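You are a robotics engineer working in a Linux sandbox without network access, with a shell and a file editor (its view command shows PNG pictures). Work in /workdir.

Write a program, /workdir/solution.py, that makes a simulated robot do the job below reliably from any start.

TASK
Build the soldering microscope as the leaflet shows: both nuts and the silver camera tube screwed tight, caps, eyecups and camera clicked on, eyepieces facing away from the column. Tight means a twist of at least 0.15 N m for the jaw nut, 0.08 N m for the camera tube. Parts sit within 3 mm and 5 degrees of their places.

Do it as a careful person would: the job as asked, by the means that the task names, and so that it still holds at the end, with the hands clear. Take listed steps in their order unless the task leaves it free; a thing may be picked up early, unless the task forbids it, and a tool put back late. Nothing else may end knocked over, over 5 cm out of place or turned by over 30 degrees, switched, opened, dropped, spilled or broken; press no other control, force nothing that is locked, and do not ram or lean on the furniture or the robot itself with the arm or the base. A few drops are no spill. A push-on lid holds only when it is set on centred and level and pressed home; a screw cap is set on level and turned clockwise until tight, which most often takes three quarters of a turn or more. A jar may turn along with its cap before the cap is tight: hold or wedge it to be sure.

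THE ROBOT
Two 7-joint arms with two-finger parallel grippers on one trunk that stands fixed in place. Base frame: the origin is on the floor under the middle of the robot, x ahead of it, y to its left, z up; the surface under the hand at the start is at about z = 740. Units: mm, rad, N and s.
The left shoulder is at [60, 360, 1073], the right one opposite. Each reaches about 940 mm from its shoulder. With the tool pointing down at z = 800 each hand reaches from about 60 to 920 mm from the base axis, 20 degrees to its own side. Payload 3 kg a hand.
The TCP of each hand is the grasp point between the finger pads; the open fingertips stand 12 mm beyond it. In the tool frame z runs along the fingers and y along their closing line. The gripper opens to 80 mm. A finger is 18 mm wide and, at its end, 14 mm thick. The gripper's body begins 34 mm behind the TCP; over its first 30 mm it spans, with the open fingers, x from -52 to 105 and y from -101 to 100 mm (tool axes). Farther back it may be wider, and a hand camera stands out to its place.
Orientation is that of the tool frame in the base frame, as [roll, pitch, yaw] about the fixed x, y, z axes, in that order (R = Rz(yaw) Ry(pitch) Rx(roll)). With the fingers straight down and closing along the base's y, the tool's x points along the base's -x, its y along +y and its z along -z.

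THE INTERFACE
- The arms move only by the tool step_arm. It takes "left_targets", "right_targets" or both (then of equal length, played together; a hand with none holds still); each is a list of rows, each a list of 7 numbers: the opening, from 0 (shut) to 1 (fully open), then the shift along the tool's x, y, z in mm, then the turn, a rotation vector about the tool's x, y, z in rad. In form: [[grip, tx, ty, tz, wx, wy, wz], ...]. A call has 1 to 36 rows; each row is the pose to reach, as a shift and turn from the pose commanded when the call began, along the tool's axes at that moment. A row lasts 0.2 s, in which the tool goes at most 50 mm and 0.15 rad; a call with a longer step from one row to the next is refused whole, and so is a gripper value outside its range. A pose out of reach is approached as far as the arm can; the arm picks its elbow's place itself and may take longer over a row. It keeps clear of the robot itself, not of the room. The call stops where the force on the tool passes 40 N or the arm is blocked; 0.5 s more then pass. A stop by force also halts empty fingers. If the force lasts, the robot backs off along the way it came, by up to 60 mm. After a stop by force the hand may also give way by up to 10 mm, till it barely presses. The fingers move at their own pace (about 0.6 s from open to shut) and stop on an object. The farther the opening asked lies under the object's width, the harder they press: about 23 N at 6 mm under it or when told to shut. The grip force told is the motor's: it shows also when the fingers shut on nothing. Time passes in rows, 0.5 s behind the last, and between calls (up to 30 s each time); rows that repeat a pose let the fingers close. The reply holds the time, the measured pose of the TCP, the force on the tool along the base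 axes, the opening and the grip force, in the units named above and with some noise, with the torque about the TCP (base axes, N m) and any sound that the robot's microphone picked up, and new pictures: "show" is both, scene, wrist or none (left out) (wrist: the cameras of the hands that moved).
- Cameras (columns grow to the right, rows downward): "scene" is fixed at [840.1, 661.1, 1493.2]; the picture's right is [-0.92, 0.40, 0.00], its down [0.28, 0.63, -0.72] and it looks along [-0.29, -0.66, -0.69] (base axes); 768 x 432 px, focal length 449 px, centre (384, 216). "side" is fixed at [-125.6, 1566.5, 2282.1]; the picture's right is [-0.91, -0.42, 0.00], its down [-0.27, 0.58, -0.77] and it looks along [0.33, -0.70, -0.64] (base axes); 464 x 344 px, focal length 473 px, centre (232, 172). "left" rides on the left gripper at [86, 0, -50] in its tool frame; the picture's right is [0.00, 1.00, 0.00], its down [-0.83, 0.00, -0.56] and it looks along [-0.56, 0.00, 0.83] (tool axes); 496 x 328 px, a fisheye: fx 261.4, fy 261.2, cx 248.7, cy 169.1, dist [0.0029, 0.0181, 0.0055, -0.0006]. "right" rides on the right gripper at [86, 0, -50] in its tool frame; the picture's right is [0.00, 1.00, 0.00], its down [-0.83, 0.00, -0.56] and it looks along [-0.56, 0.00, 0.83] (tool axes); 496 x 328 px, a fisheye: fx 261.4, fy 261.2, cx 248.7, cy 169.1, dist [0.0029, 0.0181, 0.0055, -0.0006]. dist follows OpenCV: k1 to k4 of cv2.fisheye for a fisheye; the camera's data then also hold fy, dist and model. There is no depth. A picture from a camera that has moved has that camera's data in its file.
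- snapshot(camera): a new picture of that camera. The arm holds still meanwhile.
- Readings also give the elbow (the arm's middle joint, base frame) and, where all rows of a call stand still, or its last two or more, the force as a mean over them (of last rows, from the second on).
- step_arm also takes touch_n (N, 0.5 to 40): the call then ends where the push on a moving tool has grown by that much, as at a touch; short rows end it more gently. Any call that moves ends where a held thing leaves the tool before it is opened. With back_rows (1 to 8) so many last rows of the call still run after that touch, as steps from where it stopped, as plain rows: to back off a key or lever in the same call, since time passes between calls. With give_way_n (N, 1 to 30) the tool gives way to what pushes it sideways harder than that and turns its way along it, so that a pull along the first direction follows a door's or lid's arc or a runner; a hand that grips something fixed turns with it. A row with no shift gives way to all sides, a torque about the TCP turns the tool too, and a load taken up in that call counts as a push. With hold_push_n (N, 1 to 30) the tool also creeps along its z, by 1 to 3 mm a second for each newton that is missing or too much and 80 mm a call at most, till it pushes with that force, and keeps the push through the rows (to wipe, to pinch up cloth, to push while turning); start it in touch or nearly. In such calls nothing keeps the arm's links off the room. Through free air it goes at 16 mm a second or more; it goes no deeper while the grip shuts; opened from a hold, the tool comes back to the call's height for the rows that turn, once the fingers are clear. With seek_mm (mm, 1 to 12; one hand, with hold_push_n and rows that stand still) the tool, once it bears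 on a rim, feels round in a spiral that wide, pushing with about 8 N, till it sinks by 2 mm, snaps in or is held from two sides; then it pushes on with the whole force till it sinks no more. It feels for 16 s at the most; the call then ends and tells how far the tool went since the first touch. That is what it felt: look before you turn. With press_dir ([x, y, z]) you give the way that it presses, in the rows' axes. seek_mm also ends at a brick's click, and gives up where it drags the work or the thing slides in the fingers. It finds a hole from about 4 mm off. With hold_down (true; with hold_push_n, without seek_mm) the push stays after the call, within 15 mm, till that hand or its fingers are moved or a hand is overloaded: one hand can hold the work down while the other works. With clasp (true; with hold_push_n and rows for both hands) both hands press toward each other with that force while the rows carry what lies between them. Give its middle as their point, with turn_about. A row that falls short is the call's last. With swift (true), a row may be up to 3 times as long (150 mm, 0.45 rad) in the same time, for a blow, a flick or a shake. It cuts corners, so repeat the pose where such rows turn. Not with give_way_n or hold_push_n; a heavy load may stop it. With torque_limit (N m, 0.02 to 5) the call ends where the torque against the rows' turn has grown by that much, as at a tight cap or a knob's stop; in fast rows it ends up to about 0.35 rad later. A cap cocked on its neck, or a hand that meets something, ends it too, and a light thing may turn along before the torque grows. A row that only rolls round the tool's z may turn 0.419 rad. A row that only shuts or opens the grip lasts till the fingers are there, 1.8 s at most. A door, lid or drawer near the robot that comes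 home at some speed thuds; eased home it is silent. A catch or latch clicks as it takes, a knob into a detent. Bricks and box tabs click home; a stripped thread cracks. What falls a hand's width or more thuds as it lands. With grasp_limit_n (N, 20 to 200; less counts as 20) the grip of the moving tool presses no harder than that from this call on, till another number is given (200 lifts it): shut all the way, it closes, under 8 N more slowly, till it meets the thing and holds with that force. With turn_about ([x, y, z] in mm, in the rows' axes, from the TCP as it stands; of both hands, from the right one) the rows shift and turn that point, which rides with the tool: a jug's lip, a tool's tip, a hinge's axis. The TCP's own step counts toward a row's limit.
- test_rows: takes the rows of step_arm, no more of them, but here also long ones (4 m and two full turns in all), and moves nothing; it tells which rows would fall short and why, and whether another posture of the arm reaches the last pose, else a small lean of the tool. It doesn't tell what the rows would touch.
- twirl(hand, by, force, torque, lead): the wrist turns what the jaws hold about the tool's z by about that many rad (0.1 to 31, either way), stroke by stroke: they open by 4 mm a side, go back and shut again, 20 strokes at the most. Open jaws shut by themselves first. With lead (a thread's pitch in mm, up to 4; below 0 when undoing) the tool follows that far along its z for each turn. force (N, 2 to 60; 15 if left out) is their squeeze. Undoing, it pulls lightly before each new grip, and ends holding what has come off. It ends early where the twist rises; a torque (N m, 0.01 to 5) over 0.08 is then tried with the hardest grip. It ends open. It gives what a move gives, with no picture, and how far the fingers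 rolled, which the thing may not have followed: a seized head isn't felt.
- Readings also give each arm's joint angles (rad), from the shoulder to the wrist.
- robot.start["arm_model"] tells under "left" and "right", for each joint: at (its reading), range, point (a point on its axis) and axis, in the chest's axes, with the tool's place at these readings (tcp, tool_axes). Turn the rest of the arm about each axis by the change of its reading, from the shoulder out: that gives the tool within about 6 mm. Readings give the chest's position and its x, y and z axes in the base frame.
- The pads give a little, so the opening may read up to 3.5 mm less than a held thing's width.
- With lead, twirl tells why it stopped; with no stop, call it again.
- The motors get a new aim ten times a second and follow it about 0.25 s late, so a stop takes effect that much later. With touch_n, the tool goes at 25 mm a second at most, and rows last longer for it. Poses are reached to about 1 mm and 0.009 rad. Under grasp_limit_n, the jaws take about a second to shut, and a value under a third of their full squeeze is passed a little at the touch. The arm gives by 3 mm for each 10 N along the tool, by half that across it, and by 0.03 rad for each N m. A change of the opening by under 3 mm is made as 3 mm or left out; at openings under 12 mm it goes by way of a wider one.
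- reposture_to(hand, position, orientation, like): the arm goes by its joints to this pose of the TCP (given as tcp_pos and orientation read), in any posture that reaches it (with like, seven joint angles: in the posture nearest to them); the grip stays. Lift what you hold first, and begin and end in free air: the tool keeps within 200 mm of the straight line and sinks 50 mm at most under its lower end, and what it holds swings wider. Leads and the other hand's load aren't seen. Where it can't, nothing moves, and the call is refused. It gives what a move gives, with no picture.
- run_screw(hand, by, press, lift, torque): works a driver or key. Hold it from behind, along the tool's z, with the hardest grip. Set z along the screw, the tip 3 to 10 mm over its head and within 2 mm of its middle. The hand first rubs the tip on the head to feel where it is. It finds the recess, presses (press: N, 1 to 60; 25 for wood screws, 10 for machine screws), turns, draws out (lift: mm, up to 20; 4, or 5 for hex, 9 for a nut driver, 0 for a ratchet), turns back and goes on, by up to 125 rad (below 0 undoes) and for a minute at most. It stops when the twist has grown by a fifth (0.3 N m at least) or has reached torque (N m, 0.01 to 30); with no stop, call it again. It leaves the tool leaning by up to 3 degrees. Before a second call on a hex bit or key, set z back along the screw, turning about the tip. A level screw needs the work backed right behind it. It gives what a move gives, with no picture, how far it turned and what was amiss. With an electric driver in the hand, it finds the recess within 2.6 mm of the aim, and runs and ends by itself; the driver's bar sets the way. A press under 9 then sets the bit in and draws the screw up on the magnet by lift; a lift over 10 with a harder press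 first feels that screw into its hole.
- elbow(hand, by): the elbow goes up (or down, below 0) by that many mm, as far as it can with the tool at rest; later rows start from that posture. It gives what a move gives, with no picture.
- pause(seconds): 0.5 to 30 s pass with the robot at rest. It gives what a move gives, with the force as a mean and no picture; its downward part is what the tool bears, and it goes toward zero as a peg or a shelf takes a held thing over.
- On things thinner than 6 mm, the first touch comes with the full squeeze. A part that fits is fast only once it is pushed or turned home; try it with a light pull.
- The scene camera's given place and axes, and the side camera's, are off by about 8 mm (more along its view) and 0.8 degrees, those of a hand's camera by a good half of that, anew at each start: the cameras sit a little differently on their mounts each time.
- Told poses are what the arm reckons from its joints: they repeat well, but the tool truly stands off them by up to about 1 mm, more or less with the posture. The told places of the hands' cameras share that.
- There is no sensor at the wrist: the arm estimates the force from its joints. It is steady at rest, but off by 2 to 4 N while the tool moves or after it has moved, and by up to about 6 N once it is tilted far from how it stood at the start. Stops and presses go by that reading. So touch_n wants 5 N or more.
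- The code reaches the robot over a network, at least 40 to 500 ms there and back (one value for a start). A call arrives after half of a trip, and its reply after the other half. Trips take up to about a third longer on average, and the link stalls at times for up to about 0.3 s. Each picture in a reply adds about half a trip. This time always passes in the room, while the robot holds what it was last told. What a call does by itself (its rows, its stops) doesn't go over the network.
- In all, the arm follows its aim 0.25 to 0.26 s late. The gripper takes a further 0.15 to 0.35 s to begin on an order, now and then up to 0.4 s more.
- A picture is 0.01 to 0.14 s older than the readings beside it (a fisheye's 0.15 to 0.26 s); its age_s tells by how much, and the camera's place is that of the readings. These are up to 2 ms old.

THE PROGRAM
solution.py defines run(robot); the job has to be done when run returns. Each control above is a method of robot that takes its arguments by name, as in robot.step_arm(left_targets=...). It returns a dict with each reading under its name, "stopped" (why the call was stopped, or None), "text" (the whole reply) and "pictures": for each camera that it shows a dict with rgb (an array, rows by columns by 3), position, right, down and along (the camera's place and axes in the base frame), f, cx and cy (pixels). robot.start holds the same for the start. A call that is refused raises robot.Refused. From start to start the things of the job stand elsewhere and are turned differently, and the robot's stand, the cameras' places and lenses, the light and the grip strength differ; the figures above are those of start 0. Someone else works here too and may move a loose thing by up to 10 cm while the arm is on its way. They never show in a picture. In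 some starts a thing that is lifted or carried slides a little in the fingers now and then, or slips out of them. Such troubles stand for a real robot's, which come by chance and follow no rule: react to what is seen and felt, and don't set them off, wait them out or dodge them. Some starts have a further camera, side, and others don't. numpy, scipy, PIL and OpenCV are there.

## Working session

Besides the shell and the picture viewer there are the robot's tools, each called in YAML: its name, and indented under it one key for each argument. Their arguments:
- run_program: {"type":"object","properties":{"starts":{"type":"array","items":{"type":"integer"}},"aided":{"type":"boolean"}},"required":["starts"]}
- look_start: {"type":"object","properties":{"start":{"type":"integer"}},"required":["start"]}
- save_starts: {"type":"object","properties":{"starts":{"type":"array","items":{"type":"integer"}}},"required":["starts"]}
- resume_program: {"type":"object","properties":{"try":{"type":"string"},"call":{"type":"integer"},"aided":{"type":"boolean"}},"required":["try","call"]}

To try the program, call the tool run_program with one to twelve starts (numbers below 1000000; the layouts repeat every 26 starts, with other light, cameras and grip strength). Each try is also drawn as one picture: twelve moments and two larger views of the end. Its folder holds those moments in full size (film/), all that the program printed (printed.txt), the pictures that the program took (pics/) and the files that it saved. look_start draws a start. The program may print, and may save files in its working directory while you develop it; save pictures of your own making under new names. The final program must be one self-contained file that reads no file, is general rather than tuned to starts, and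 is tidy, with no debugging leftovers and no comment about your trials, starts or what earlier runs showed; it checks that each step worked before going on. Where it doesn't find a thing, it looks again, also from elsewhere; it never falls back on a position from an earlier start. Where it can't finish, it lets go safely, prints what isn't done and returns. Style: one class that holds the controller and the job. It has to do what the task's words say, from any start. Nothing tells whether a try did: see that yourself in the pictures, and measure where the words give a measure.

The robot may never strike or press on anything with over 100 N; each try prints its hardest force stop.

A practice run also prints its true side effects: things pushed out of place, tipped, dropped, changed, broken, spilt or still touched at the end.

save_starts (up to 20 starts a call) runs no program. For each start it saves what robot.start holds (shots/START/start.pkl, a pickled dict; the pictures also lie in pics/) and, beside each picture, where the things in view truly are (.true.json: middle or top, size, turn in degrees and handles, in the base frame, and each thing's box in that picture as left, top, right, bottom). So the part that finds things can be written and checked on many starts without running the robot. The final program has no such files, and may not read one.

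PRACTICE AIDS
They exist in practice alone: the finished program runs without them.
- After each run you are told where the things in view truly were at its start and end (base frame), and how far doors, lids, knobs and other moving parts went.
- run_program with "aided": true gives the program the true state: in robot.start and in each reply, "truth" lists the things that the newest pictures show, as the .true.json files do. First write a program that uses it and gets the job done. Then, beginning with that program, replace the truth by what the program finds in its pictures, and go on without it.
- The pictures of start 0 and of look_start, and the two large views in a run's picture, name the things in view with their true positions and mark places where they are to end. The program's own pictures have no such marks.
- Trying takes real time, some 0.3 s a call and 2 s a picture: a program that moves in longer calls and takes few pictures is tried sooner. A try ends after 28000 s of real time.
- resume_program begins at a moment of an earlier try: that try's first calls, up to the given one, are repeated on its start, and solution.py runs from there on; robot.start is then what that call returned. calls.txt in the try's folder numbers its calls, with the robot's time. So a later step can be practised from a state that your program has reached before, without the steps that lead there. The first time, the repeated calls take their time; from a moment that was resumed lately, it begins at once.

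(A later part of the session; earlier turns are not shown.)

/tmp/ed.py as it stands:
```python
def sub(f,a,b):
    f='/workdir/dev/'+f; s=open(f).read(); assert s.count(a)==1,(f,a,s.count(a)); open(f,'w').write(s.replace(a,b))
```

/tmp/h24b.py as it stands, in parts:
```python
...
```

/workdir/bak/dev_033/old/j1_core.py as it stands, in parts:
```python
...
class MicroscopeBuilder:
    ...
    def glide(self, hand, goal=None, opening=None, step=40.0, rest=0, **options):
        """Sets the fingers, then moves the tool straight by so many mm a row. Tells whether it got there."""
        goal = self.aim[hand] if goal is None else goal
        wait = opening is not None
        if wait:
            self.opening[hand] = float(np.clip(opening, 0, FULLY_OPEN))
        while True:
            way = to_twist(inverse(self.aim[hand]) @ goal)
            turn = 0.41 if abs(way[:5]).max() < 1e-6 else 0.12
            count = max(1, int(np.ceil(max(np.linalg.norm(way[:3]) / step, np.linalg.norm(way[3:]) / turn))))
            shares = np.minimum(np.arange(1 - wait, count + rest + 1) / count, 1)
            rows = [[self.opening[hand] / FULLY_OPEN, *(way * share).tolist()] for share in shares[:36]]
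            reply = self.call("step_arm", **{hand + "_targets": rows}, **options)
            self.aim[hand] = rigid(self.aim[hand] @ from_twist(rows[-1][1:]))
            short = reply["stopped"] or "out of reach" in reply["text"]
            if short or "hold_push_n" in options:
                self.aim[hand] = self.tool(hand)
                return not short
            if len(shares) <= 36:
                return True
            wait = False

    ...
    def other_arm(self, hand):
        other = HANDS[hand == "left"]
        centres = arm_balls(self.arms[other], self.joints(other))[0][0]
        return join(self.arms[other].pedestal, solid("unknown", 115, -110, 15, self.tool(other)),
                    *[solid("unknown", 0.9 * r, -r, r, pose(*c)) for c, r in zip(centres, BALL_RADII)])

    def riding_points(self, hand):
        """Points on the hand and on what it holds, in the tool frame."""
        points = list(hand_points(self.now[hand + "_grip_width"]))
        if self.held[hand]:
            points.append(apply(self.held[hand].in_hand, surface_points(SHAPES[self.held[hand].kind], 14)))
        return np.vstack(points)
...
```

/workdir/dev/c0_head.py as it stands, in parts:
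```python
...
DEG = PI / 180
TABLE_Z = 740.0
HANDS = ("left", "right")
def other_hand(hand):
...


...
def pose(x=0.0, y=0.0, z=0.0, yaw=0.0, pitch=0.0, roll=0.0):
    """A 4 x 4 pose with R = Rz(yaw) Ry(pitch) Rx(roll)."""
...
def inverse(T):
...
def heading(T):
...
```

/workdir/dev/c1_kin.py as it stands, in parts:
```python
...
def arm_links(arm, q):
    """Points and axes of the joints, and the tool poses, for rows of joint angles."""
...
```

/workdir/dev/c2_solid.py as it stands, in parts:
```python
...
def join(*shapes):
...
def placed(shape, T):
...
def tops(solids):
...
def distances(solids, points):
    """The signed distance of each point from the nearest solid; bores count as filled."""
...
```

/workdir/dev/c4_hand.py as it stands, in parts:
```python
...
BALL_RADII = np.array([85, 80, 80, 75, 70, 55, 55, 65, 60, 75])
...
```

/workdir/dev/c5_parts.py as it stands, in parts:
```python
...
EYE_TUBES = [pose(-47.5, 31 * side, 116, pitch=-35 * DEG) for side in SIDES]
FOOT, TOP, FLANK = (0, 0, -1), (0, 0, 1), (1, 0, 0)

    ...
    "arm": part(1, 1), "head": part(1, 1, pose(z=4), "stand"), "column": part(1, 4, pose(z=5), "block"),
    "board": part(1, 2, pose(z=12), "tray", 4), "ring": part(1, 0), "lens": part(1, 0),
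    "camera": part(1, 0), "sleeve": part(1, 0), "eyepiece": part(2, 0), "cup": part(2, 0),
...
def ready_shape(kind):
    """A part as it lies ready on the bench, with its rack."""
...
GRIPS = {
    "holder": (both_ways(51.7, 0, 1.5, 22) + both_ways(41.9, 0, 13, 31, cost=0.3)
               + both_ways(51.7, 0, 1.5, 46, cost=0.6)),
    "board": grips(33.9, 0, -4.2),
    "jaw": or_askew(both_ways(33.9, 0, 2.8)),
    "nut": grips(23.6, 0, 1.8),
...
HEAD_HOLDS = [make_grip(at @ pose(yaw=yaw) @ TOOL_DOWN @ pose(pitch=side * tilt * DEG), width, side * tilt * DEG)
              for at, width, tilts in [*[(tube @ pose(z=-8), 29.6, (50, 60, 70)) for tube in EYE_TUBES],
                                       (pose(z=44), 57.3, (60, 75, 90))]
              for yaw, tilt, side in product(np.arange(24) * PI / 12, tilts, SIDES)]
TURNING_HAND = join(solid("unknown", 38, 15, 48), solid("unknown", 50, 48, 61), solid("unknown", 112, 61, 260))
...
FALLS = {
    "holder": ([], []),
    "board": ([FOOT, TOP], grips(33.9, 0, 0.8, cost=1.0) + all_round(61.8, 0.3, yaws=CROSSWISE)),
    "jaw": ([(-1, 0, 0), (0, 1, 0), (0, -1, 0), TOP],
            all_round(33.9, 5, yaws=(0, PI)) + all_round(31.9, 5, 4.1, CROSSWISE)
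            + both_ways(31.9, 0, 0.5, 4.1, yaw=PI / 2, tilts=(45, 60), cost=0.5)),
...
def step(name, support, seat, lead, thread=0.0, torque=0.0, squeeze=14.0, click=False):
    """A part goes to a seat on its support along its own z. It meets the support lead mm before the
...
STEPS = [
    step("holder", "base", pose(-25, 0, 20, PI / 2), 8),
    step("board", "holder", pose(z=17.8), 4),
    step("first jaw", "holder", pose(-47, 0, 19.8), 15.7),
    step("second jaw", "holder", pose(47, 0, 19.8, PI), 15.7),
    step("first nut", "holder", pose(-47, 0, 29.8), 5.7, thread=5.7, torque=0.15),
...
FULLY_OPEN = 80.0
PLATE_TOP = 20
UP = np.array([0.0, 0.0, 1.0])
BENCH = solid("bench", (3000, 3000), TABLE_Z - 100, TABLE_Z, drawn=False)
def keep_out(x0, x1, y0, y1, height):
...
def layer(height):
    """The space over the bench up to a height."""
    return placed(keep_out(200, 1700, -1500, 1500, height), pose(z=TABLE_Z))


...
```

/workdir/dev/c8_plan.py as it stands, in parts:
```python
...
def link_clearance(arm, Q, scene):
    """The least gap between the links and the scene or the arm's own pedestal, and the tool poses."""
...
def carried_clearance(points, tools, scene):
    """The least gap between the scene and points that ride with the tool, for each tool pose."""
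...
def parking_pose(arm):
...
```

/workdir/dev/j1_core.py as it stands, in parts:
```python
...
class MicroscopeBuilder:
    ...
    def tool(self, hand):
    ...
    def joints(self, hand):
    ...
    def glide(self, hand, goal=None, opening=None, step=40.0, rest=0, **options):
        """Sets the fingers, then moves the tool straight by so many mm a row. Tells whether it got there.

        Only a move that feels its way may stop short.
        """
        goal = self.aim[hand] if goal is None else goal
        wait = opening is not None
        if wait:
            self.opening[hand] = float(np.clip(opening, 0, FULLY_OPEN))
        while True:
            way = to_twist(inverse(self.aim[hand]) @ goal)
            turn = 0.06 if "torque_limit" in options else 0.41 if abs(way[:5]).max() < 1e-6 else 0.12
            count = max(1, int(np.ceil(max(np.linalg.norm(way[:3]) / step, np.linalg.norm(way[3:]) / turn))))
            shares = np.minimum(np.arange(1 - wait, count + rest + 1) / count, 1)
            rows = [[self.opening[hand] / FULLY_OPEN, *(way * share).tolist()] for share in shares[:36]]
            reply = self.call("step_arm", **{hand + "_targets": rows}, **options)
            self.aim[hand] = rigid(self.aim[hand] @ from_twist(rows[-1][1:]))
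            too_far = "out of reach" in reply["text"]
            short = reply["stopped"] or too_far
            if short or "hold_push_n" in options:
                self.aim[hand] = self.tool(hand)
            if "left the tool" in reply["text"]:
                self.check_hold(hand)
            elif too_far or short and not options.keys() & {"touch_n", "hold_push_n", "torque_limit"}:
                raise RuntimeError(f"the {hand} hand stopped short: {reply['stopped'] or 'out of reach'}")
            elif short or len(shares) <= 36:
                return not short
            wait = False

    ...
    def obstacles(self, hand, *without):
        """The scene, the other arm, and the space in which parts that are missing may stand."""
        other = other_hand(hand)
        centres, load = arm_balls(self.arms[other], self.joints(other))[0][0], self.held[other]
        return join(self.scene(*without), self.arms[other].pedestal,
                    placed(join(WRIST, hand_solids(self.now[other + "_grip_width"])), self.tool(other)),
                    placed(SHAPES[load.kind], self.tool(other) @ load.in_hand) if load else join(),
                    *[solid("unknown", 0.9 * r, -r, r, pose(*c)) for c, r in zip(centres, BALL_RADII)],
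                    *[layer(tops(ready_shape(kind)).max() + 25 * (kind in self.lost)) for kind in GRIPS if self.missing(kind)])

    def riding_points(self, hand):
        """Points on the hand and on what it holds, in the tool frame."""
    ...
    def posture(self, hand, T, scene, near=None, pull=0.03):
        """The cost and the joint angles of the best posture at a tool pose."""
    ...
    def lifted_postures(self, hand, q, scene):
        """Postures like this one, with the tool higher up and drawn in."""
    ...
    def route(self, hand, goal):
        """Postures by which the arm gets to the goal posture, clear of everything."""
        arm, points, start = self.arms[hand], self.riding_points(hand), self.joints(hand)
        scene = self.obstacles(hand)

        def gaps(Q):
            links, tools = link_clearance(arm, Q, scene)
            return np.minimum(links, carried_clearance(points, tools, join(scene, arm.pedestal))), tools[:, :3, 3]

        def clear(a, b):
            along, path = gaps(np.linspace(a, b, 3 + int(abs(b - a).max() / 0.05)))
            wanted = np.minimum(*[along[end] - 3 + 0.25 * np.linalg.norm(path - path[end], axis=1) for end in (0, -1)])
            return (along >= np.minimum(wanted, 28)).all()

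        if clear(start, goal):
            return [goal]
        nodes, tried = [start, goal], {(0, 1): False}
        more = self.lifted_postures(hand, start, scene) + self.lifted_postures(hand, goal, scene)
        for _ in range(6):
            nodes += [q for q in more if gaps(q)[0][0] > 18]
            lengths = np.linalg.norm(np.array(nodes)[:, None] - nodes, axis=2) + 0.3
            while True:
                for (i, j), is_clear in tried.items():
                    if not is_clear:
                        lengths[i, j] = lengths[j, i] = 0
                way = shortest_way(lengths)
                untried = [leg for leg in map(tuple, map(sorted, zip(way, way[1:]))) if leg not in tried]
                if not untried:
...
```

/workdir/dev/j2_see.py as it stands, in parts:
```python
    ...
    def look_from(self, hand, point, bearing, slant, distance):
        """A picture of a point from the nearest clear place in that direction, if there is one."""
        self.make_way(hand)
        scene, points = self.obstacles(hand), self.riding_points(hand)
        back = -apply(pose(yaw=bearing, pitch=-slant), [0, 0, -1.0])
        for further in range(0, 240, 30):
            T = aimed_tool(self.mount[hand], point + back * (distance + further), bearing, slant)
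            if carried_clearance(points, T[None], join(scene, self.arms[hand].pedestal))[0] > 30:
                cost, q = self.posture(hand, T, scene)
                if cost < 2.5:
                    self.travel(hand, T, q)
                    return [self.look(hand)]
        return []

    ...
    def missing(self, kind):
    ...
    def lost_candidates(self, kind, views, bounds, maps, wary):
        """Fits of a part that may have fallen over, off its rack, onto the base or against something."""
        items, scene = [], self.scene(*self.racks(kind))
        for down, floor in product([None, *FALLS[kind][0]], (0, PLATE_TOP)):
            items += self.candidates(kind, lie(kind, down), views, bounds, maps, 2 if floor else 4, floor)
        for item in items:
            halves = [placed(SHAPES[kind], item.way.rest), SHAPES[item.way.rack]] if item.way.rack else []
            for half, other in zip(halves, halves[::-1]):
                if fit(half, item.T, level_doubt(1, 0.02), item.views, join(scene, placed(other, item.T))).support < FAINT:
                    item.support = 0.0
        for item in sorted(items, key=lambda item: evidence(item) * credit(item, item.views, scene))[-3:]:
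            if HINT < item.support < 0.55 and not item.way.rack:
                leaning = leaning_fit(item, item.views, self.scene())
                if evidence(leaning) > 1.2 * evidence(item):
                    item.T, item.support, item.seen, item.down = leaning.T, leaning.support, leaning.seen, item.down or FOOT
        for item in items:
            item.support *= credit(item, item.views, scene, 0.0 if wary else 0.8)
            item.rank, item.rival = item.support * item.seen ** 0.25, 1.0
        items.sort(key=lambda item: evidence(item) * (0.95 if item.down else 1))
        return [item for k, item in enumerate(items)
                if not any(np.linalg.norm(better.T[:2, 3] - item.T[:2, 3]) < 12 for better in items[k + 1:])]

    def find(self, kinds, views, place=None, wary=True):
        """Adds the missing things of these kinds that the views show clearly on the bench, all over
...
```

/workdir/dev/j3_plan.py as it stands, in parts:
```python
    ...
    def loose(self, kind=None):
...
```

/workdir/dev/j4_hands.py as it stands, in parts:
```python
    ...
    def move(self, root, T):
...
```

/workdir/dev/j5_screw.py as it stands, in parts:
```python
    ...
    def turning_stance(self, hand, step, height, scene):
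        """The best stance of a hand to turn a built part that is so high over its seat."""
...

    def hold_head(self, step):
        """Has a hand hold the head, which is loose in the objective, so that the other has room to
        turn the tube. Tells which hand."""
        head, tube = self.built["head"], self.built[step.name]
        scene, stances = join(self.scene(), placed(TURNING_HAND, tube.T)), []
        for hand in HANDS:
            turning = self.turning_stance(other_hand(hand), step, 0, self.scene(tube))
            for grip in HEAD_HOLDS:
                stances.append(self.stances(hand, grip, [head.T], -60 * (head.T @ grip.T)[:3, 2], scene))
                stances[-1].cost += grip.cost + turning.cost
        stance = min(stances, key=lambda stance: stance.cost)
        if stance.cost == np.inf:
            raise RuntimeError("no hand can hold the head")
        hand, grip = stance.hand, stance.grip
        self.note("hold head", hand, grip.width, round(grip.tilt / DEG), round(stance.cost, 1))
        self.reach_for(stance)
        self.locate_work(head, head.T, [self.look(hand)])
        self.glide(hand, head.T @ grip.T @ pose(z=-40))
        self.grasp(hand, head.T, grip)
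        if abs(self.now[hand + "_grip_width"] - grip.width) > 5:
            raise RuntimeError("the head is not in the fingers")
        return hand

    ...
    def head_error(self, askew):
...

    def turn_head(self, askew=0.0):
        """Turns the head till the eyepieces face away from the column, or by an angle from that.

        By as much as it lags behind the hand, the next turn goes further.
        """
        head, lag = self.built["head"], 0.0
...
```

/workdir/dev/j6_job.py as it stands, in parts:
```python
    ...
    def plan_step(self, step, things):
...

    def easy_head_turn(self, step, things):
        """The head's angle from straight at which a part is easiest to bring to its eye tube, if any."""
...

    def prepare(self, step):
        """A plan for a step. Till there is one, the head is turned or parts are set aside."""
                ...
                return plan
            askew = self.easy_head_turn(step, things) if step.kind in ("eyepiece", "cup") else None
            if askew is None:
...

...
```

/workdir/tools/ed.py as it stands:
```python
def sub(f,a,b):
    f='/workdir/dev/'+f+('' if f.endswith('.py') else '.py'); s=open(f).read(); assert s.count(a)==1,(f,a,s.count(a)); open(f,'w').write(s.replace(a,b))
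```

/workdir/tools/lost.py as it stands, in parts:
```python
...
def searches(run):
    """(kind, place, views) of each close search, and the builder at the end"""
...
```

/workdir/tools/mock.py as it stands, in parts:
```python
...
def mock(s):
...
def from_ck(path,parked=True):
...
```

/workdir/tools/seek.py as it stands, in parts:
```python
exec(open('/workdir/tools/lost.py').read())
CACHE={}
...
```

```bash
cd /workdir; export OMP_NUM_THREADS=1 OPENBLAS_NUM_THREADS=1; cat > /tmp/e.py <<'E'
exec(open('tools/ed.py').read())
sub('c5_parts','(pose(z=44), 57.3, (60, 75, 90))]','(pose(z=38), 57.3, (75, 85, 95))]')
sub('j1_core','''            turn = 0.06 if "torque_limit" in options else 0.41 if abs(way[:5]).max() < 1e-6 else 0.12
''','''            turn = 0.41 if abs(way[:5]).max() < 1e-6 else 0.12
''')
sub('j1_core','{"touch_n", "hold_push_n", "torque_limit"}','{"touch_n", "hold_push_n"}')
E
python /tmp/e.py; for r in runs/041_start180* runs/040_start128* runs/031_start24*; do python /tmp/h24b.py $r/ck_camera.pkl | (head -4; tail -4); done
```

```text
(1.0, 29.6, -70, [-0.2, -0.9, -0.3], [-3, 1, -39])
(1.7, 29.6, 70, [-0.2, -0.9, -0.3], [-3, 1, -39])
(0.4, 29.6, -70, [-0.0, -0.9, -0.4], [-5, -4, -58])
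(1.0, 29.6, 70, [-0.0, -0.9, -0.4], [-5, -4, -58])
(1.0, 29.6, -70, [-0.2, -0.9, -0.3], [-3, 1, -39])
(1.8, 29.6, 70, [-0.2, -0.9, -0.3], [-3, 1, -39])
(0.4, 29.6, -70, [-0.0, -0.9, -0.4], [-5, -4, -58])
(1.0, 29.6, 70, [-0.0, -0.9, -0.4], [-5, -4, -58])
(1.2, 29.6, -70, [-0.2, -0.9, -0.3], [-3, 1, -39])
(2.0, 29.6, 70, [-0.2, -0.9, -0.3], [-3, 1, -39])
(0.4, 29.6, -70, [-0.1, -0.9, -0.4], [-5, -4, -58])
(1.0, 29.6, 70, [-0.1, -0.9, -0.4], [-5, -4, -58])
```

```bash
cd /workdir; export OMP_NUM_THREADS=1 OPENBLAS_NUM_THREADS=1; cat > /tmp/e.py <<'E'
exec(open('tools/ed.py').read())
sub('c5_parts','(pose(z=38), 57.3, (75, 85, 95))]','(pose(z=44), 57.3, (60, 75, 90))]')
s=open('dev/j5_screw.py').read()
a=s.index('    def hold_head(self, step):'); b=s.index('        hand, grip = stance.hand, stance.grip\n        self.note("hold head"')
s=s[:a]+'''    def plan_hold(self, step):
        """The best stance, if any, to hold the head while the other hand turns a part on it."""
        head, thing = self.built["head"], self.built[step.name]
        scene, stances = join(self.scene(), placed(TURNING_HAND, thing.T)), []
        for hand in HANDS:
            turning = self.turning_stance(other_hand(hand), step, 0, self.scene(thing))
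            for grip in HEAD_HOLDS:
                stances.append(self.stances(hand, grip, [head.T], -60 * (head.T @ grip.T)[:3, 2], scene))
                stances[-1].cost += turning.cost
        best = min(stances, key=lambda stance: stance.cost)
        return best if best.cost < np.inf else None

    def hold_head(self, step):
        """Has a hand hold the head, which is loose in the objective. Tells which hand."""
        head, stance = self.built["head"], self.plan_hold(step)
        askew = None if stance else self.easy_head_turn(self.plan_hold, step)
        if askew is not None:
            self.turn_head(askew)
            stance = self.plan_hold(step)
        if not stance:
            raise RuntimeError("no hand can hold the head")
'''+s[b:]
s=s.replace('''    def turn_head(self, askew=0.0):''','''    def easy_head_turn(self, planner, *arguments):
        """The head's angle from straight at which a planner finds its cheapest plan, if it finds any."""
        head, costs = self.built["head"], {}
        for askew in (0.0, -0.35, 0.35, -0.7, 0.7):
            turn = head.T @ pose(yaw=self.head_error(askew)) @ inverse(head.T)
            self.move(head, turn)
            plan = planner(*arguments)
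            self.move(head, inverse(turn))
            if plan:
                costs[askew] = plan.cost + 2 * abs(askew)
        return min(costs, key=costs.get, default=None)

    def turn_head(self, askew=0.0):''')
open('dev/j5_screw.py','w').write(s)
s=open('dev/j6_job.py').read()
a=s.index('    def easy_head_turn'); b=s.index('    def prepare')
s=s[:a]+s[b:]
s=s.replace('self.easy_head_turn(step, things) if','self.easy_head_turn(self.plan_step, step, things) if')
open('dev/j6_job.py','w').write(s)
E
python /tmp/e.py; cat > /tmp/h24c.py <<'E'
exec(open('/workdir/tools/mock.py').read())
b=from_ck(sys.argv[1]); st=[s for s in STEPS if s.kind=='tube'][0]
head,tube=b.built['head'],b.built['tube']
out=[]
for askew in (-0.9,-0.8,-0.74,-0.7,-0.66,-0.6,-0.5,0.5,0.6,0.66,0.7,0.74,0.8,0.9):
    turn=head.T@pose(yaw=b.head_error(askew))@inverse(head.T); b.move(head,turn); t0=time.time()
    p=b.plan_hold(st); out.append((askew,p and (p.hand[0],round(float(p.cost),1),round(p.grip.tilt/DEG))))
    b.move(head,inverse(turn))
print(out,time.time()-t0)
E
for r in runs/041_start180* runs/040_start128*; do python /tmp/h24c.py $r/ck_camera.pkl & done; wait
```

```text
[(-0.9, ('r', 0.7, 70)), (-0.8, ('r', 0.8, 70)), (-0.74, ('r', 0.9, 70)), (-0.7, ('r', 1.5, 70)), (-0.66, ('r', 2.9, 70)), (-0.6, ('r', 2.9, -70)), (-0.5, ('r', 3.6, 70)), (0.5, None), (0.6, ('l', 3.2, -70)), (0.66, ('l', 2.9, -70)), (0.7, ('l', 3.0, -70)), (0.74, ('l', 3.1, 70)), (0.8, ('l', 1.2, 70)), (0.9, ('l', 0.7, 70))] 9.899348258972168
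[(-0.9, ('r', 0.7, 70)), (-0.8, ('r', 0.7, 70)), (-0.74, ('r', 0.9, 70)), (-0.7, ('r', 1.5, 70)), (-0.66, ('r', 2.9, 70)), (-0.6, ('r', 3.0, 70)), (-0.5, ('r', 3.8, 70)), (0.5, None), (0.6, ('l', 3.2, -70)), (0.66, ('l', 3.0, -70)), (0.7, ('l', 3.0, -70)), (0.74, ('l', 3.1, -70)), (0.8, ('l', 1.0, 70)), (0.9, ('l', 0.8, 70))] 9.4895601272583
```

```bash
cd /workdir; cat runs/042_start159*/brief.txt | head -c 1200; echo; cat runs/042_start159*/printed.txt | tail -5; grep -n "TROUBLE" runs/042_start159*/trace.txt | head -3; N=$(grep -n "TROUBLE" runs/042_start159*/trace.txt | grep -m1 "no clear" | cut -d: -f1); sed -n "$((N-22)),$((N+3))p" runs/042_start159*/trace.txt | cut -c1-220; cat dev/c8_plan.py
```

```text
#50 SEARCH ['jaw'] [487. 388.]; #94 ASIDE sleeve [493. 215.]; #168 TROUBLE the left arm was stopped: stopped (left hand): the held thing left the tool; the commanded pose is now the measured one; #169 SEARCH ['jaw'] [619. 204.]; #185 ASIDE arm [568. 365.]; #527 SCREWED first nut 3 -2.8; #538 TROUBLE DROP nut [417  -9 908]; #540 heard: thud; #540 TROUBLE dropped; #542 SEARCH ['nut'] [518. -76.]; #552 SEARCH ['nut'] [445. -29.]; #568 TROUBLE DROP nut [446 -29 875]; #570 heard: thud; #570 TROUBLE dropped; #572 SEARCH ['nut'] [517.   6.]; #581 SEARCH ['nut'] [464. -20.]; #722 SCREWED second nut 3 -3.3; #734 TROUBLE DROP column [765  84 998]; #736 heard: thud; #736 TROUBLE dropped; #738 SEARCH ['column'] [706.  31.]; #745 SEARCH ['column'] [646.  32.]; #761 ASIDE column [643. 140.]; #773 SEARCH ['column'] [643. 140.]; #773 TROUBLE no clear way for the left arm; #773 SEARCH ['column'] [693. -52.]; #773 TROUBLE no clear way for the left arm; #773 TROUBLE no clear way for the left arm; #773 TROUBLE no clear way for the left arm; #773 TROUBLE no clear way for the left arm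; #773 TROUBLE no clear way for the left arm; #773 TROUBLE no clear way for the left arm; #773 TROUBLE no clear way for t
Stopped, as no clear way for the left arm. Not done: column, sleeve, arm, cap, ring, lens, head, tube, camera, first eyepiece, second eyepiece, first cup, second cup.
The arms are not parked, as no clear way for the left arm.
['nut', 'nut', 'column'] ROUBLE no clear way for the left arm; #773 TROUBLE no clear way for the left arm; #773 TROUBLE no clear way for the left arm; #773 TROUBLE no clear way for the left arm; #773 TROUBLE no clear way for the left arm; #773 TROUBLE no clear way for the left arm; #773 TROUBLE no clear way for the left arm
calls 773 clock 1397.2 cpu 266
271:* TROUBLE the left arm was stopped: stopped (left hand): the held thing left the tool; the commanded pose is now the measured one
777:* TROUBLE DROP nut [417  -9 908]
780:* TROUBLE dropped
  #759 step_ l [] p=[638.7  47.8 781.9] F=[ 1.6 -0.7 -1.2] Tz=-0.23 w=20.0 g=30.4 t=1374.0 
  #760 step_ l [] p=[638.2  47.4 834.6] F=[-0.2 -2.  -2.2] Tz=0.0 w=20.0 g=29.7 t=1374.9 
  #761 step_ l ['show'] p=[638.3  47.2 834.7] F=[ 0.1 -1.1 -2.3] Tz=0.01 w=20.0 g=30.4 t=1376.1 
  [155] gauge column sup 0.56 seen 19 move [-0.   -0.01  0.01 -0.    0.02  0.01] err [0.2  0.17 0.18]
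  [156] gauge column sup 0.66 seen 19 move [-0.17 -0.02  0.67 -0.01  0.78  0.01] err [2.43 0.25 0.92]
  [157] gauge column sup 0.66 seen 19 move [-0.19 -0.02  0.76 -0.01  0.85  0.01] err [5.81 0.25 1.65]
* ASIDE column [643. 140.]
  #763 repos l [] p=[627.2  97.1 846.9] F=[-0.1  0.3 -1.1] Tz=-0.18 w=20.0 g=30.1 t=1380.0 
  #764 repos l [] p=[643.1 139.8 925.1] F=[-1.5 -1.4 -0.6] Tz=-0.23 w=20.0 g=29.4 t=1383.7 
  #765 step_ l ['show'] p=[643.1 139.7 924.7] F=[-2.5 -1.4 -0.6] Tz=-0.04 w=20.0 g=29.6 t=1384.9 
  [158] gauge column sup 0.62 seen 15 move [-0.01 -0.    0.04  0.   -0.   -0.  ] err [0.2  0.17 0.18]
  [159] gauge column sup 0.67 seen 15 move [-0.16 -0.01  0.59 -0.    0.45 -0.  ] err [2.42 0.25 0.96]
  [160] gauge column sup 0.67 seen 15 move [-0.18 -0.01  0.67 -0.    0.53 -0.  ] err [5.81 0.25 1.7 ]
  #766 step_ l ['touch_n'] p=[643.2 139.7 893.2] F=[-1.   0.3 -1.2] Tz=0.04 w=20.0 g=30.2 t=1387.2 
  #767 step_ l ['touch_n'] p=[642.7 140.1 882.2] F=[-1.1  0.   0.4] Tz=0.03 w=20.0 g=30.1 t=1389.4 
  #768 step_ l ['touch_n'] p=[642.9 140.4 863.6] F=[-1.8 -1.  -0.6] Tz=0.03 w=20.0 g=29.8 t=1390.8 
  #769 step_ l ['touch_n'] p=[642.7 140.5 856.4] F=[-1.5  0.7  2.8] Tz=0.05 w=20.0 g=29.7 t=1392.9 stopped in row 8 (left hand): touch
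  #770 step_ l [] p=[642.6 140.5 856.9] F=[-2.6  0.7 -0.1] Tz=0.2 w=20.0 g=29.5 t=1393.9 
  #771 step_ l [] p=[642.7 140.1 857. ] F=[-1.   0.5  2.4] Tz=0.05 w=29.9 g=0.2 t=1395.1 
  #772 step_ l [] p=[642.4 140.1 872.1] F=[-2.   1.7  0. ] Tz=-0.07 w=29.9 g=0.1 t=1396.3 
  #773 step_ l [] p=[642.5 140.3 924.8] F=[-0.2 -0.5  1.8] Tz=-0.35 w=29.9 g=0.1 t=1397.2 
* SEARCH ['column'] [643. 140.]
* TROUBLE no clear way for the left arm
* SEARCH ['column'] [693. -52.]
* TROUBLE no clear way for the left arm
* TROUBLE no clear way for the left arm


# ---------------------------------------------------------------- postures

def posture_costs(arm, Q):
    """How awkward postures are: near a joint's stop, stretched, or with the elbow out or down."""
    points, axes, _ = arm_links(arm, Q)
    room = np.minimum(Q - arm.limits[:, 0], arm.limits[:, 1] - Q)
    return (12 * (np.maximum(0.45 - room, 0) ** 2).sum(1) + 6 * np.maximum(1.15 - Q[:, 3], 0) ** 2
            + 2 * axes[:, 3, 2] ** 2 + 0.05 * (Q[:, [2, 4]] ** 2).sum(1)
            + 3 * (points[:, 3, 2] < points[:, 4, 2] - 150))


def link_clearance(arm, Q, scene):
    """The least gap between the links and the scene or the arm's own pedestal, and the tool poses."""
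    centres, tools = arm_balls(arm, Q)
    gaps = (distances(scene, centres) - BALL_RADII).min(1)
    own = (distances(arm.pedestal, centres[:, 5:]) - BALL_RADII[5:]).min(1)
    return np.minimum(gaps, own + 15), tools


def carried_clearance(points, tools, scene):
    """The least gap between the scene and points that ride with the tool, for each tool pose."""
    return distances(scene, points @ tools[:, :3, :3].transpose(0, 2, 1) + tools[:, None, :3, 3]).min(1)


def straight_legs(arm, start, end):
    """Postures that split a joint move so that the tool keeps near a straight line on each leg."""
    share = np.linspace(0, 1, 9)[:, None]
    path = arm_links(arm, start + share * (end - start))[2][:, :3, 3]
    bulge = np.linalg.norm(path - path[0] - share * (path[-1] - path[0]), axis=1).max()
    if bulge < 130 and path[:, 2].min() > min(path[0, 2], path[-1, 2]) - 30:
        return [end]
    middle = (start + end) / 2
    return straight_legs(arm, start, middle) + straight_legs(arm, middle, end)


def shortest_way(lengths):
    """The nodes from the first to the second of a graph (0 is no link), or none."""
    before = csgraph.dijkstra(lengths, indices=1, return_predecessors=True)[1]
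    way = [0] if before[0] >= 0 else []
    while way and way[-1] != 1:
        way.append(int(before[way[-1]]))
    return way


def aimed_tool(mount, eye, bearing, slant):
    """The tool pose that has its camera at the eye, looking along a bearing at a slant from below."""
    camera = pose(*eye, bearing) @ pose(pitch=-slant) @ pose(yaw=PI / 2, roll=PI)
    return camera @ inverse(mount)


def opening_for(grip):
    return min(grip.width + 2 * grip.play, FULLY_OPEN)


def hands_clear(first, second, turn):
    """Whether a hand with the first grip can come and go while another has the second on the same
    part, which is turned so for it."""
    holding = placed(join(WRIST, hand_solids(second.width)), inverse(first.T) @ turn @ second.T)
    for opening, back in ((first.width, 0), *[(opening_for(first), back) for back in (0, 15, 45)]):
        body, fingers = (distances(holding, points - back * UP).min() for points in hand_points(opening))
        if body < 14 or fingers < 2.5:
            return False
    return True


def lifts_clear(thing, way, scene):
    points = surface_points(solids_of(thing), 10)
    return all(distances(scene, points + share * way).min() > 5 for share in (0.2, 0.5, 1))


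def parking_pose(arm):
    return pose(330, 20 + 390 * arm.side, 1300) @ TOOL_DOWN


# Places of a hand camera over the left half of the bench: x, y, bearing and slant in degrees.
OVERVIEW = [(330, 330, 0, 15), (330, 90, 0, 15), (480, 60, -30, 5), (470, 200, -80, 12),
            (660, 90, 15, 28), (640, 330, 0, 28), (640, 260, 85, 15), (430, 290, 45, 18)]

# Bearings and slants in degrees from which the left camera sees the base to be calibrated.
CALIBRATION = [(-90, 35), (-20, 10), (-20, 48), (60, 35)]

HOVER = 70.0    # How far over a grasp the hand looks first.
SEAT_HOVER, LOW_HOVER = 50.0, 27.0    # The same over a seat's mouth, and where there is little room.
MEETING_WAY = 90.0    # How far each hand comes straight to a hand-over.
SLANTED_LIFT = np.array([-30.0, 0.0, 60.0])    # For a part at the end of an arm's reach.
SQUEEZE = 14.0    # How far under a part's width the fingers are told to shut.
PAD_GIVE = 0.06    # By how many mm the pads give for each newton.
GIVE = 0.3    # By how many mm the arm gives for each newton.
READ_SHARE = 0.7    # How much of a stroke's twist is left, at the most, by the time it is read.
MOST_AWKWARD = 9.0    # The highest cost of a grasp that is still used.
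```

```bash
cd /workdir; export OMP_NUM_THREADS=1 OPENBLAS_NUM_THREADS=1; cat > /tmp/r159.py <<'E'
exec(open('/workdir/tools/mock.py').read())
for f in glob.glob('/workdir/runs/042_start1[45][89]*/ck_end.pkl'):
    b=from_ck(f,False); 
    if not b.missing('column'): continue
    print(f)
    for h in HANDS:
        arm=b.arms[h]; sc=b.obstacles(h); q=b.joints(h); pts=b.riding_points(h)
        print(h,b.tool(h).round(2)[:3], link_clearance(arm,q[None],sc)[0], carried_clearance(pts,b.tool(h)[None],sc))
        L=b.lifted_postures(h,q,sc)
        for l in L:
            Q=np.linspace(q,l,8); g,t=link_clearance(arm,Q,sc); print('  ',t[-1,:3,3].round(),(l-q).round(1),g.round(),carried_clearance(pts,t,sc).round())
E
python /tmp/r159.py; grep -n "def distances" -A22 dev/c2_solid.py
```

```text
/workdir/runs/042_start148/ck_end.pkl
left [[ -0.95   0.15   0.27 597.3 ]
 [  0.18   0.98   0.09 -14.9 ]
 [ -0.25   0.14  -0.96 842.9 ]] [-48.23] [-114.91]
   [598. -15. 900.] [-0.  -0.1  0.   0.   0.   0.1 -0. ] [-48. -40. -32. -24. -16.  -8.   0.   8.] [-115. -115. -115. -115. -112. -104.  -96.  -88.]
   [598. -15. 990.] [-0.  -0.2  0.1 -0.   0.1  0.3 -0.1] [-48. -27.  -6.  15.  36.  57.  77.  98.] [-115. -115. -102.  -81.  -60.  -40.  -19.    2.]
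   [ 598.  -15. 1080.] [ 0.  -0.3 -0.  -0.1  0.2  0.4 -0.2] [-48. -15.  18.  52.  86. 120. 154. 174.] [-115. -111.  -78.  -44.  -10.   25.   58.   92.]
   [ 598.  -15. 1170.] [ 0.1 -0.4 -0.  -0.3  0.2  0.7 -0.3] [-48.  -4.  42.  88. 136. 167. 173. 179.] [-115. -100.  -54.   -7.   41.   88.  135.  182.]
   [ 598.  -15. 1260.] [-0.1 -0.4  0.1 -0.6  0.2  0.9 -0.3] [-48.   6.  64. 124. 157. 163. 169. 175.] [-115.  -89.  -31.   29.   90.  152.  213.  223.]
right [[  -1.    -0.    -0.   329.9]
 [  -0.     1.     0.  -370.1]
 [   0.     0.    -1.  1299.2]] [53.84] [70.18]
/workdir/runs/042_start159/ck_end.pkl
left [[ -0.     1.     0.   642.5 ]
 [  0.27   0.    -0.96 140.3 ]
 [ -0.96  -0.    -0.27 924.8 ]] [-77.11] [-114.48]
   [ 642.  140. 1080.] [ 0.  -0.3 -0.   0.  -0.1  0.   0.3] [-77. -55. -33. -10.  12.  34.  51.  52.] [-114. -115.  -93.  -71.  -48.  -26.   -4.   18.]
   [ 642.  140. 1170.] [-0.4 -0.4  0.4 -0.  -0.2 -0.   0.4] [-77. -44. -10.  26.  43.  46.  61.  85.] [-114. -103.  -67.  -31.    5.   40.   75.  108.]
   [ 642.  140. 1260.] [-0.8 -0.4  0.8 -0.2 -0.2  0.   0.6] [-77. -34.  14.  34.  38.  66. 108. 154.] [-114.  -91.  -40.   12.   63.  112.  158.  198.]
right [[  -1.    -0.     0.   330.3]
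 [  -0.     1.     0.  -369.7]
 [  -0.     0.    -1.  1299.9]] [915.] [1000.]
105:def distances(solids, points):
106-    """The signed distance of each point from the nearest solid; bores count as filled."""
107-    points = np.asarray(points, float)
108-    best = np.full(points.shape[:-1], 1e3)
109-    low, high = points.reshape(-1, 3).min(0), points.reshape(-1, 3).max(0)
110-    centre, extent = solids["T"][:, :3, 3], extents(solids)
111-    for s in solids[((centre - extent < high + 130) & (centre + extent > low - 130)).all(1)]:
112-        x, y, z = np.moveaxis(abs((points - s["T"][:3, 3]) @ s["T"][:3, :3]), -1, 0)
113-        z = z - s["half"][2]
114-        if s["round"]:
115-            x, y = np.hypot(x, y) - s["half"][0], -1e3
116-        else:
117-            x, y = x - s["half"][0], y - s["half"][1]
118-        outside = np.sqrt(np.maximum(x, 0) ** 2 + np.maximum(y, 0) ** 2 + np.maximum(z, 0) ** 2)
119-        best = np.minimum(best, outside + np.minimum(np.maximum(np.maximum(x, y), z), 0))
120-    return best
121-
122-
123-def rim_points(half, is_round, spacing):
124-    """Points on the outline of a cross-section, scaled to unit size, and their tangents."""
125-    if is_round:
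126-        count = max(10, int(2 * PI * half[0] / spacing))
127-        a = np.arange(count) * 2 * PI / count
```

```bash
cd /workdir; cat dev/c7_search.py; cat tools/lost.py; cat runs/042_start156*/brief.txt | head -c 900
```

```text
# ---------------------------------------------------------------- searching the bench

# The share of a shape's edges that has to show: to be worth a closer look, to count as seen where
# it is expected, and to count as found.
HINT, FAINT, CLEAR = 0.17, 0.25, 0.38

SEARCH_ORDER = (("column", "head", "arm", "holder", "board"),
                ("sleeve", "eyepiece", "ring", "camera", "lens", "cup", "cap", "nut"), ("jaw", "tube"))


def bench_grid(bounds, cell):
    x, y = np.meshgrid(np.arange(*bounds[:2], cell), np.arange(*bounds[2:], cell), indexing="ij")
    return np.stack([x, y, np.full(x.shape, TABLE_Z)], -1).astype(np.float32)


def search_image(view):
    """The picture's logarithm, with a fourth layer that is 1 where the hand is not in the way."""
    if not hasattr(view, "layers"):
        rows, columns = view.image.shape[:2]
        pixels = np.stack(np.meshgrid(np.arange(2, columns, 4), np.arange(2, rows, 4)), -1)
        free = cast(view.blockers, view.T[:3, 3], pixel_rays(view, pixels.reshape(-1, 2)))[1] < 0
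        free = ndimage.binary_erosion(free.reshape(pixels.shape[:2]), iterations=3, border_value=1)
        view.layers = np.dstack([cv2.GaussianBlur(np.log(view.image + 25), (0, 0), 0.9),
                                 cv2.resize(free.astype(np.float32), (columns, rows))])
    return view.layers


def edge_map(views, grid):
    """Over a level grid, the edges that the views agree on: complex numbers at twice their angle."""
    total, count = np.zeros(grid.shape[:2], np.complex64), np.zeros(grid.shape[:2], np.float32)
    for view in views:
        near = np.linalg.norm(grid[..., :2] - view.T[:2, 3], axis=-1) < 1.3 * (view.T[2, 3] - TABLE_Z)
        if near.any():
            part = np.ix_(near.any(1), near.any(0))
            pixels = project(view, grid[part])
            flat = sample(search_image(view), pixels)
            seen = near[part] & in_picture(view, pixels, 5) & (flat[..., 3] > 0.9)
            slope = cv2.Sobel(flat, -1, 0, 1)[..., :3] + 1j * cv2.Sobel(flat, -1, 1, 0)[..., :3]
            total[part] += seen * (slope ** 2).sum(-1) / ((abs(slope) ** 2).sum(-1) + 0.35)
            count[part] += seen
    return total / (count + 0.7)


def outline(shape):
    """The level edges that a shape on the bench shows from all round: points, angles and weights."""
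    found = []
    for bearing in np.arange(0.3, 2 * PI, PI / 3):
        camera = pose(0, 0, TABLE_Z, bearing, -0.5) @ pose(z=470, roll=PI)
        blank = {"rgb": np.zeros((500, 500, 3)), "f": 330, "cx": 250, "cy": 250}
        found.append(visible_edges(make_view(blank, camera), placed(shape, pose(z=TABLE_Z)), BENCH, 2.0))
    points, tangents, trust = (np.concatenate([getattr(e, name) for e in found])
                               for name in ("points", "tangents", "trust"))
    heights = np.round((points[:, 2] - TABLE_Z) / 4).astype(int).clip(0)
    trust = trust * (abs(tangents[:, 2]) < 0.6) * (heights < 55)
    shares = np.bincount(heights, trust) / trust.sum()
    keep = (trust > 0) & np.isin(heights, np.argsort(-shares)[:6]) & (shares[heights] > 0.03)
    normals = np.arctan2(tangents[:, 1], tangents[:, 0]) + PI / 2
    return points[keep, :2], 4 * heights[keep], normals[keep], trust[keep] / trust[keep].sum()


def likely_poses(shape, turns, views, bounds, maps, count, scene, floor=0):
    """The free places on a floor that high over the bench where the edges look most like the shape's."""
    points, heights, normals, weights = outline(shape)
    heights = heights + floor
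    middle = (points.min(0) + points.max(0)) / 2
    radius = np.linalg.norm(points - middle, axis=1).max()
    cell = 2.5 if radius < 50 else 5.0
    grid, half = bench_grid(bounds, cell), int(radius / cell) + 2
    for height in set(heights):
        if (height, cell) not in maps:
            maps[height, cell] = edge_map(views, grid + np.float32([0, 0, height]))
    steps = int(np.ceil(2 * PI / turns * radius / (1.6 * cell))) if turns else 1
    best, best_yaw = np.zeros(grid.shape[:2]), np.zeros(grid.shape[:2])
    for yaw in np.arange(steps) * 2 * PI / max(turns, 1) / steps:
        cells = np.round((points - middle) @ pose(yaw=yaw)[:2, :2].T / cell).astype(int) + half
        score = 0
        for height in set(heights):
            kernel, level = np.zeros((2 * half + 1,) * 2, np.complex64), heights == height
            np.add.at(kernel, tuple(cells[level].T), weights[level] * np.exp(2j * (normals[level] + yaw)))
            for part in (np.real, np.imag):
                score = score + cv2.filter2D(part(maps[height, cell]), -1, part(kernel),
                                             borderType=cv2.BORDER_CONSTANT)
        best_yaw[score > best], best = yaw, np.maximum(best, score)
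    grid = grid + floor * UP
    best *= (distances(scene, grid + 8 * UP) > 6) & (distances(scene, grid - 5 * UP) < 0)
    peaks = np.argwhere((best == ndimage.maximum_filter(best, int(radius / cell) + 3)) & (best > 0.08))
    peaks = sorted(map(tuple, peaks), key=lambda peak: -best[peak])[:count]
    return [pose(*grid[peak], best_yaw[peak]) @ pose(*-middle) for peak in peaks if best[peak] > 0.35 * best.max()]


def best_views(views, point, count):
    """The views that have a point nearest and in sight."""
    def remoteness(view):
        pixel = project(view, point)[None]
        hidden = not in_picture(view, pixel[0], 10) or sample(search_image(view), pixel)[0, 3] < 0.5
        return np.linalg.norm(point - view.T[:3, 3]) + 1000 * hidden
    return sorted(views, key=remoteness)[:count]


def bench_corner(views):
    """The pose of the bench's near right corner, from the two long straight edges that meet there."""
    grid = bench_grid((120, 1000, -850, 500), 2.5)
    edges = edge_map(views, grid)
    lines = []
    for yaw in np.arange(-10, 10.1, 0.5) * DEG:
        spot = np.round(apply(pose(yaw=-yaw), grid)[..., :2] / 2.5).astype(int) + 600
        along = np.real(edges * np.exp(-2j * yaw))
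        near = np.bincount(spot[..., 0].ravel(), (along * (grid[..., 0] < 600)).ravel())
        ahead = (spot[..., 0] > near.argmax()) & (grid[..., 1] < -440)
        right = np.bincount(spot[..., 1].ravel(), (-along * ahead).ravel())
        near, right = (ndimage.gaussian_filter1d(sums, 1.0) for sums in (near, right))
        lines.append((near.max() + right.max(), yaw, near.argmax(), right.argmax()))
    _, yaw, x, y = max(lines)
    return pose(yaw=yaw) @ pose(2.5 * (x - 600), 2.5 * (y - 600), TABLE_Z)
exec(open('/workdir/tools/mock.py').read())
from PIL import Image
import re
def searches(run):
    """(kind, place, views) of each close search, and the builder at the end"""
    d=f'/workdir/runs/{run}'; b=from_ck(d+'/ck_end.pkl',False); R=pickle.load(open(d+'/rec.pkl','rb')); m0={}
    shows=[int(l.split()[0][1:]) for l in open(d+'/trace.txt') if l.startswith('  #') and "['show']" in l]
    files=sorted((f for f in glob.glob(d+'/pics/*.png') if f[-8:-4] in('left','ight') and '/000_' not in f),key=lambda f:int(f.split('/')[-1].split('_')[0])); F=dict(zip(shows,files)); assert len(shows)==len(files),(len(shows),len(files))
    def pic(n,h):
        f=F[n]; assert h in f; p=json.load(open(f[:-3]+'json')); p['rgb']=np.array(Image.open(f).convert('RGB')); return p
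    for r in R:
        for v in r['views']:
            if r['who']=='pick' and v['hand'] not in m0: m0[v['hand']]=inverse(v['tool'])@camera_pose(pic(v['n'],v['hand']))
    out=[]; cur=None
    for l in open(d+'/trace.txt'):
        if l.startswith('* SEARCH'): cur=(np.array([float(x) for x in re.findall(r'-?\d+\.',l)]+[740]),[])
        elif l.startswith('  cand') and cur: out.append((l.split()[1],*cur)); cur=None
        elif cur and "['show']" in l: cur[1].append((int(l.split()[0][1:]),'left' if l.split()[2]=='l' else 'right',float(l.split(' w=')[1].split()[0])))
    def views(L):
        V=[]
        for n,h,w in L:
            p=pic(n,h); tool=camera_pose(p)@inverse(m0[h]); v=make_view(p,tool@b.mount[h],h,placed(hand_solids(w),tool)); v.tool=tool; V.append(v)
        return V
    return b,out,views
#89 TROUBLE DROP board [411 151 919]; #91 heard: thud; #91 TROUBLE dropped; #93 SEARCH ['board'] [435. 132.]; #103 SEARCH ['board'] [412. 151.]; #179 SEARCH ['board'] [498. 113.]; #189 SEARCH ['board'] [ 415. -281.]; #200 SEARCH ['board'] [ 503. -135.]; #208 SEARCH ['board'] [390. -78.]; #252 SEARCH ['board'] [391. -78.]; #261 SEARCH ['board'] [ 441. -282.]; #304 SEARCH ['board'] [ 441. -281.]; #312 SEARCH ['board'] [498. 113.]; #322 SEARCH ['board'] [391. -78.]
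```

```bash
cd /workdir; export OMP_NUM_THREADS=1 OPENBLAS_NUM_THREADS=1; cat > /tmp/e.py <<'E'
exec(open('tools/ed.py').read())
sub('c7_search','(distances(scene, grid - 5 * UP) < 0)','(distances(scene, grid - 5 * UP) < 5)')
sub('j2_see','''        for down, floor in product([None, *FALLS[kind][0]], (0, PLATE_TOP)):
''','''        floors = (0, PLATE_TOP, TRAY_TOP) if kind == "board" else (0, PLATE_TOP)
        for down, floor in product([None, *FALLS[kind][0]], floors):
''')
sub('c5_parts','PLATE_TOP = 20\n','')
sub('c5_parts','FOOT, TOP, FLANK = ','PLATE_TOP, TRAY_TOP = 20, 12\nFOOT, TOP, FLANK = ')
sub('c5_parts','pose(z=12), "tray", 4)','pose(z=TRAY_TOP), "tray", 4)')
sub('c5_parts','''    return placed(keep_out(200, 1700, -1500, 1500, height), pose(z=TABLE_Z))
''','''    return placed(keep_out(200, 1700, -1500, 1500, TABLE_Z + height), np.eye(4))
''')
sub('c5_parts','''    return placed(keep_out(200, 1700, -1500, 1500, TABLE_Z + height), np.eye(4))
''','''    return keep_out(200, 1700, -1500, 1500, TABLE_Z + height)
''')
sub('j1_core','''        """The scene, the other arm, and the space in which parts that are missing may stand."""''','''        """The scene and the other arm."""''')
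sub('j1_core''','''for c, r in zip(centres, BALL_RADII)],
                    *[layer(tops(ready_shape(kind)).max() + 25 * (kind in self.lost)) for kind in GRIPS if self.missing(kind)])
''','''for c, r in zip(centres, BALL_RADII)])

    def unseen(self):
        """The space in which the parts that are missing may stand."""
        return join(*[layer(tops(ready_shape(kind)).max() + 25 * (kind in self.lost))
                      for kind in GRIPS if self.missing(kind)])
''')
s=open('dev/j1_core.py').read()
a=s.index('        """Postures by which the arm gets to the goal'); b=s.index('        if clear(start, goal):')
s=s[:a]+'''        """Postures by which the arm gets to the goal posture, clear of everything.

        Where a leg begins or ends close to something, the gap has to grow with the way from there.
        """
        def gaps(Q):
            links, tools = link_clearance(arm, Q, known)
            return np.array([np.minimum(links, carried_clearance(points, tools, join(known, arm.pedestal))),
                             carried_clearance(points, tools, unseen)]), tools[:, :3, 3]

        def clear(a, b):
            along, path = gaps(np.linspace(a, b, 3 + int(abs(b - a).max() / 0.05)))
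            wanted = [along[:, [end]] - 3 + np.outer((0.25, 0.7), np.linalg.norm(path - path[end], axis=1))
                      for end in (0, -1)]
            return (along >= np.minimum(np.minimum(*wanted), 28)).all()

        arm, points, start = self.arms[hand], self.riding_points(hand), self.joints(hand)
        known, unseen = self.obstacles(hand), self.unseen()
        scene = join(known, unseen)
'''+s[b:]
s=s.replace('if gaps(q)[0][0] > 18]','if gaps(q)[0].min() > 18]')
open('dev/j1_core.py','w').write(s)
sub('j2_see','scene, points = self.obstacles(hand), self.riding_points(hand)\n        back','scene, points = join(self.obstacles(hand), self.unseen()), self.riding_points(hand)\n        back')
E
python /tmp/e.py; grep -n "layer(\|obstacles(" dev/[cj]*.py; cat > /tmp/r159.py <<'E'
exec(open('/workdir/tools/mock.py').read())
for f in glob.glob('/workdir/runs/042_start1[45][89]*/ck_end.pkl'):
    b=from_ck(f,False); 
    if not b.missing('column'): continue
    h='left'; arm=b.arms[h]; t0=time.time()
    q=b.posture(h,parking_pose(arm),b.obstacles(h))[1]
    print(b.tool(h)[:3,3],[arm_links(arm,v)[2][0][:3,3].round() for v in b.route(h,q)],time.time()-t0)
E
python /tmp/r159.py; cat > /tmp/l156.py <<'E'
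exec(open('/workdir/tools/lost.py').read())
b,S,views=searches('042_start156')
print([(t.kind,t.T[:3,3].round(),round(heading(t.T)/DEG)) for t in b.things if t.kind=='tray'])
for kind,place,L in S[:2]:
    keep=list(b.things); b.hints['board']=[]
    b.find([kind],views(L),place); print(place,[(t.kind,t.T[:3,3].round(1),round(heading(t.T)/DEG),t.down) for t in b.things if t.kind in('board','tray')],b.hints['board'])
    if not b.missing('board'):
        p=b.plan_step(STEPS[1],b.loose('board')); print(p and (p.cost,p.take.grip.T[:3,3],p.take.grip.width))
    b.things=keep
E
python /tmp/l156.py; grep -i "board" runs/042_start156*/*.txt | grep -v trace | head -5 | cut -c1-300
```

```text
dev/c5_parts.py:310:def layer(height):
dev/c5_parts.py:315:UNSEEN_ROOM = join(BENCH, layer(245), placed(keep_out(-1500, 1500, -640, -540, 1300), pose(z=TABLE_Z)))
dev/j1_core.py:88:    def obstacles(self, hand, *without):
dev/j1_core.py:99:        return join(*[layer(tops(ready_shape(kind)).max() + 25 * (kind in self.lost))
dev/j1_core.py:171:        known, unseen = self.obstacles(hand), self.unseen()
dev/j1_core.py:215:            cost, q = self.posture(hand, T, self.obstacles(hand))
dev/j2_see.py:7:        scene, points = join(self.obstacles(hand), self.unseen()), self.riding_points(hand)
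dev/j4_hands.py:59:        first, scene = self.look(hand), self.obstacles(hand)
dev/j5_screw.py:88:        scene = self.scene(thing) if len(hands) > 1 else self.obstacles(*hands, thing)
[597.3 -14.9 842.9] [array([ 330.,  410., 1300.])] 0.0666799545288086
[642.5 140.3 924.8] [array([ 330.,  410., 1300.])] 0.05994606018066406
[('tray', array([412., 151., 740.]), 81)]
[435. 132. 740.] [('tray', array([411.6, 151.1, 739.8]), 81, None), ('board', array([419.7, 146.6, 751.5]), 81, (0, 0, -1))] []
(np.float64(1.6164773350390382), array([ 0. ,  0. , 12.8]), 33.9)
[412. 151. 740.] [('tray', array([411.6, 151.1, 739.8]), 81, None), ('board', array([419.8, 146.6, 751.3]), 81, (0, 0, -1))] []
(np.float64(1.619371319904006), array([ 0. ,  0. , 12.8]), 33.9)
runs/042_start156/brief.txt:#89 TROUBLE DROP board [411 151 919]; #91 heard: thud; #91 TROUBLE dropped; #93 SEARCH ['board'] [435. 132.]; #103 SEARCH ['board'] [412. 151.]; #179 SEARCH ['board'] [498. 113.]; #189 SEARCH ['board'] [ 415. -281.]; #200 SEARCH ['board'] [ 503. -135.]; #208 SEARCH ['boar
runs/042_start156/printed.txt:Stopped, as a board is not found. Not done: board, first jaw, second jaw, first nut, second nut, column, sleeve, arm, cap, ring, lens, head, tube, camera, first eyepiece, second eyepiece, first cup, second cup.
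runs/042_start156/printed.txt:['board'] 
```

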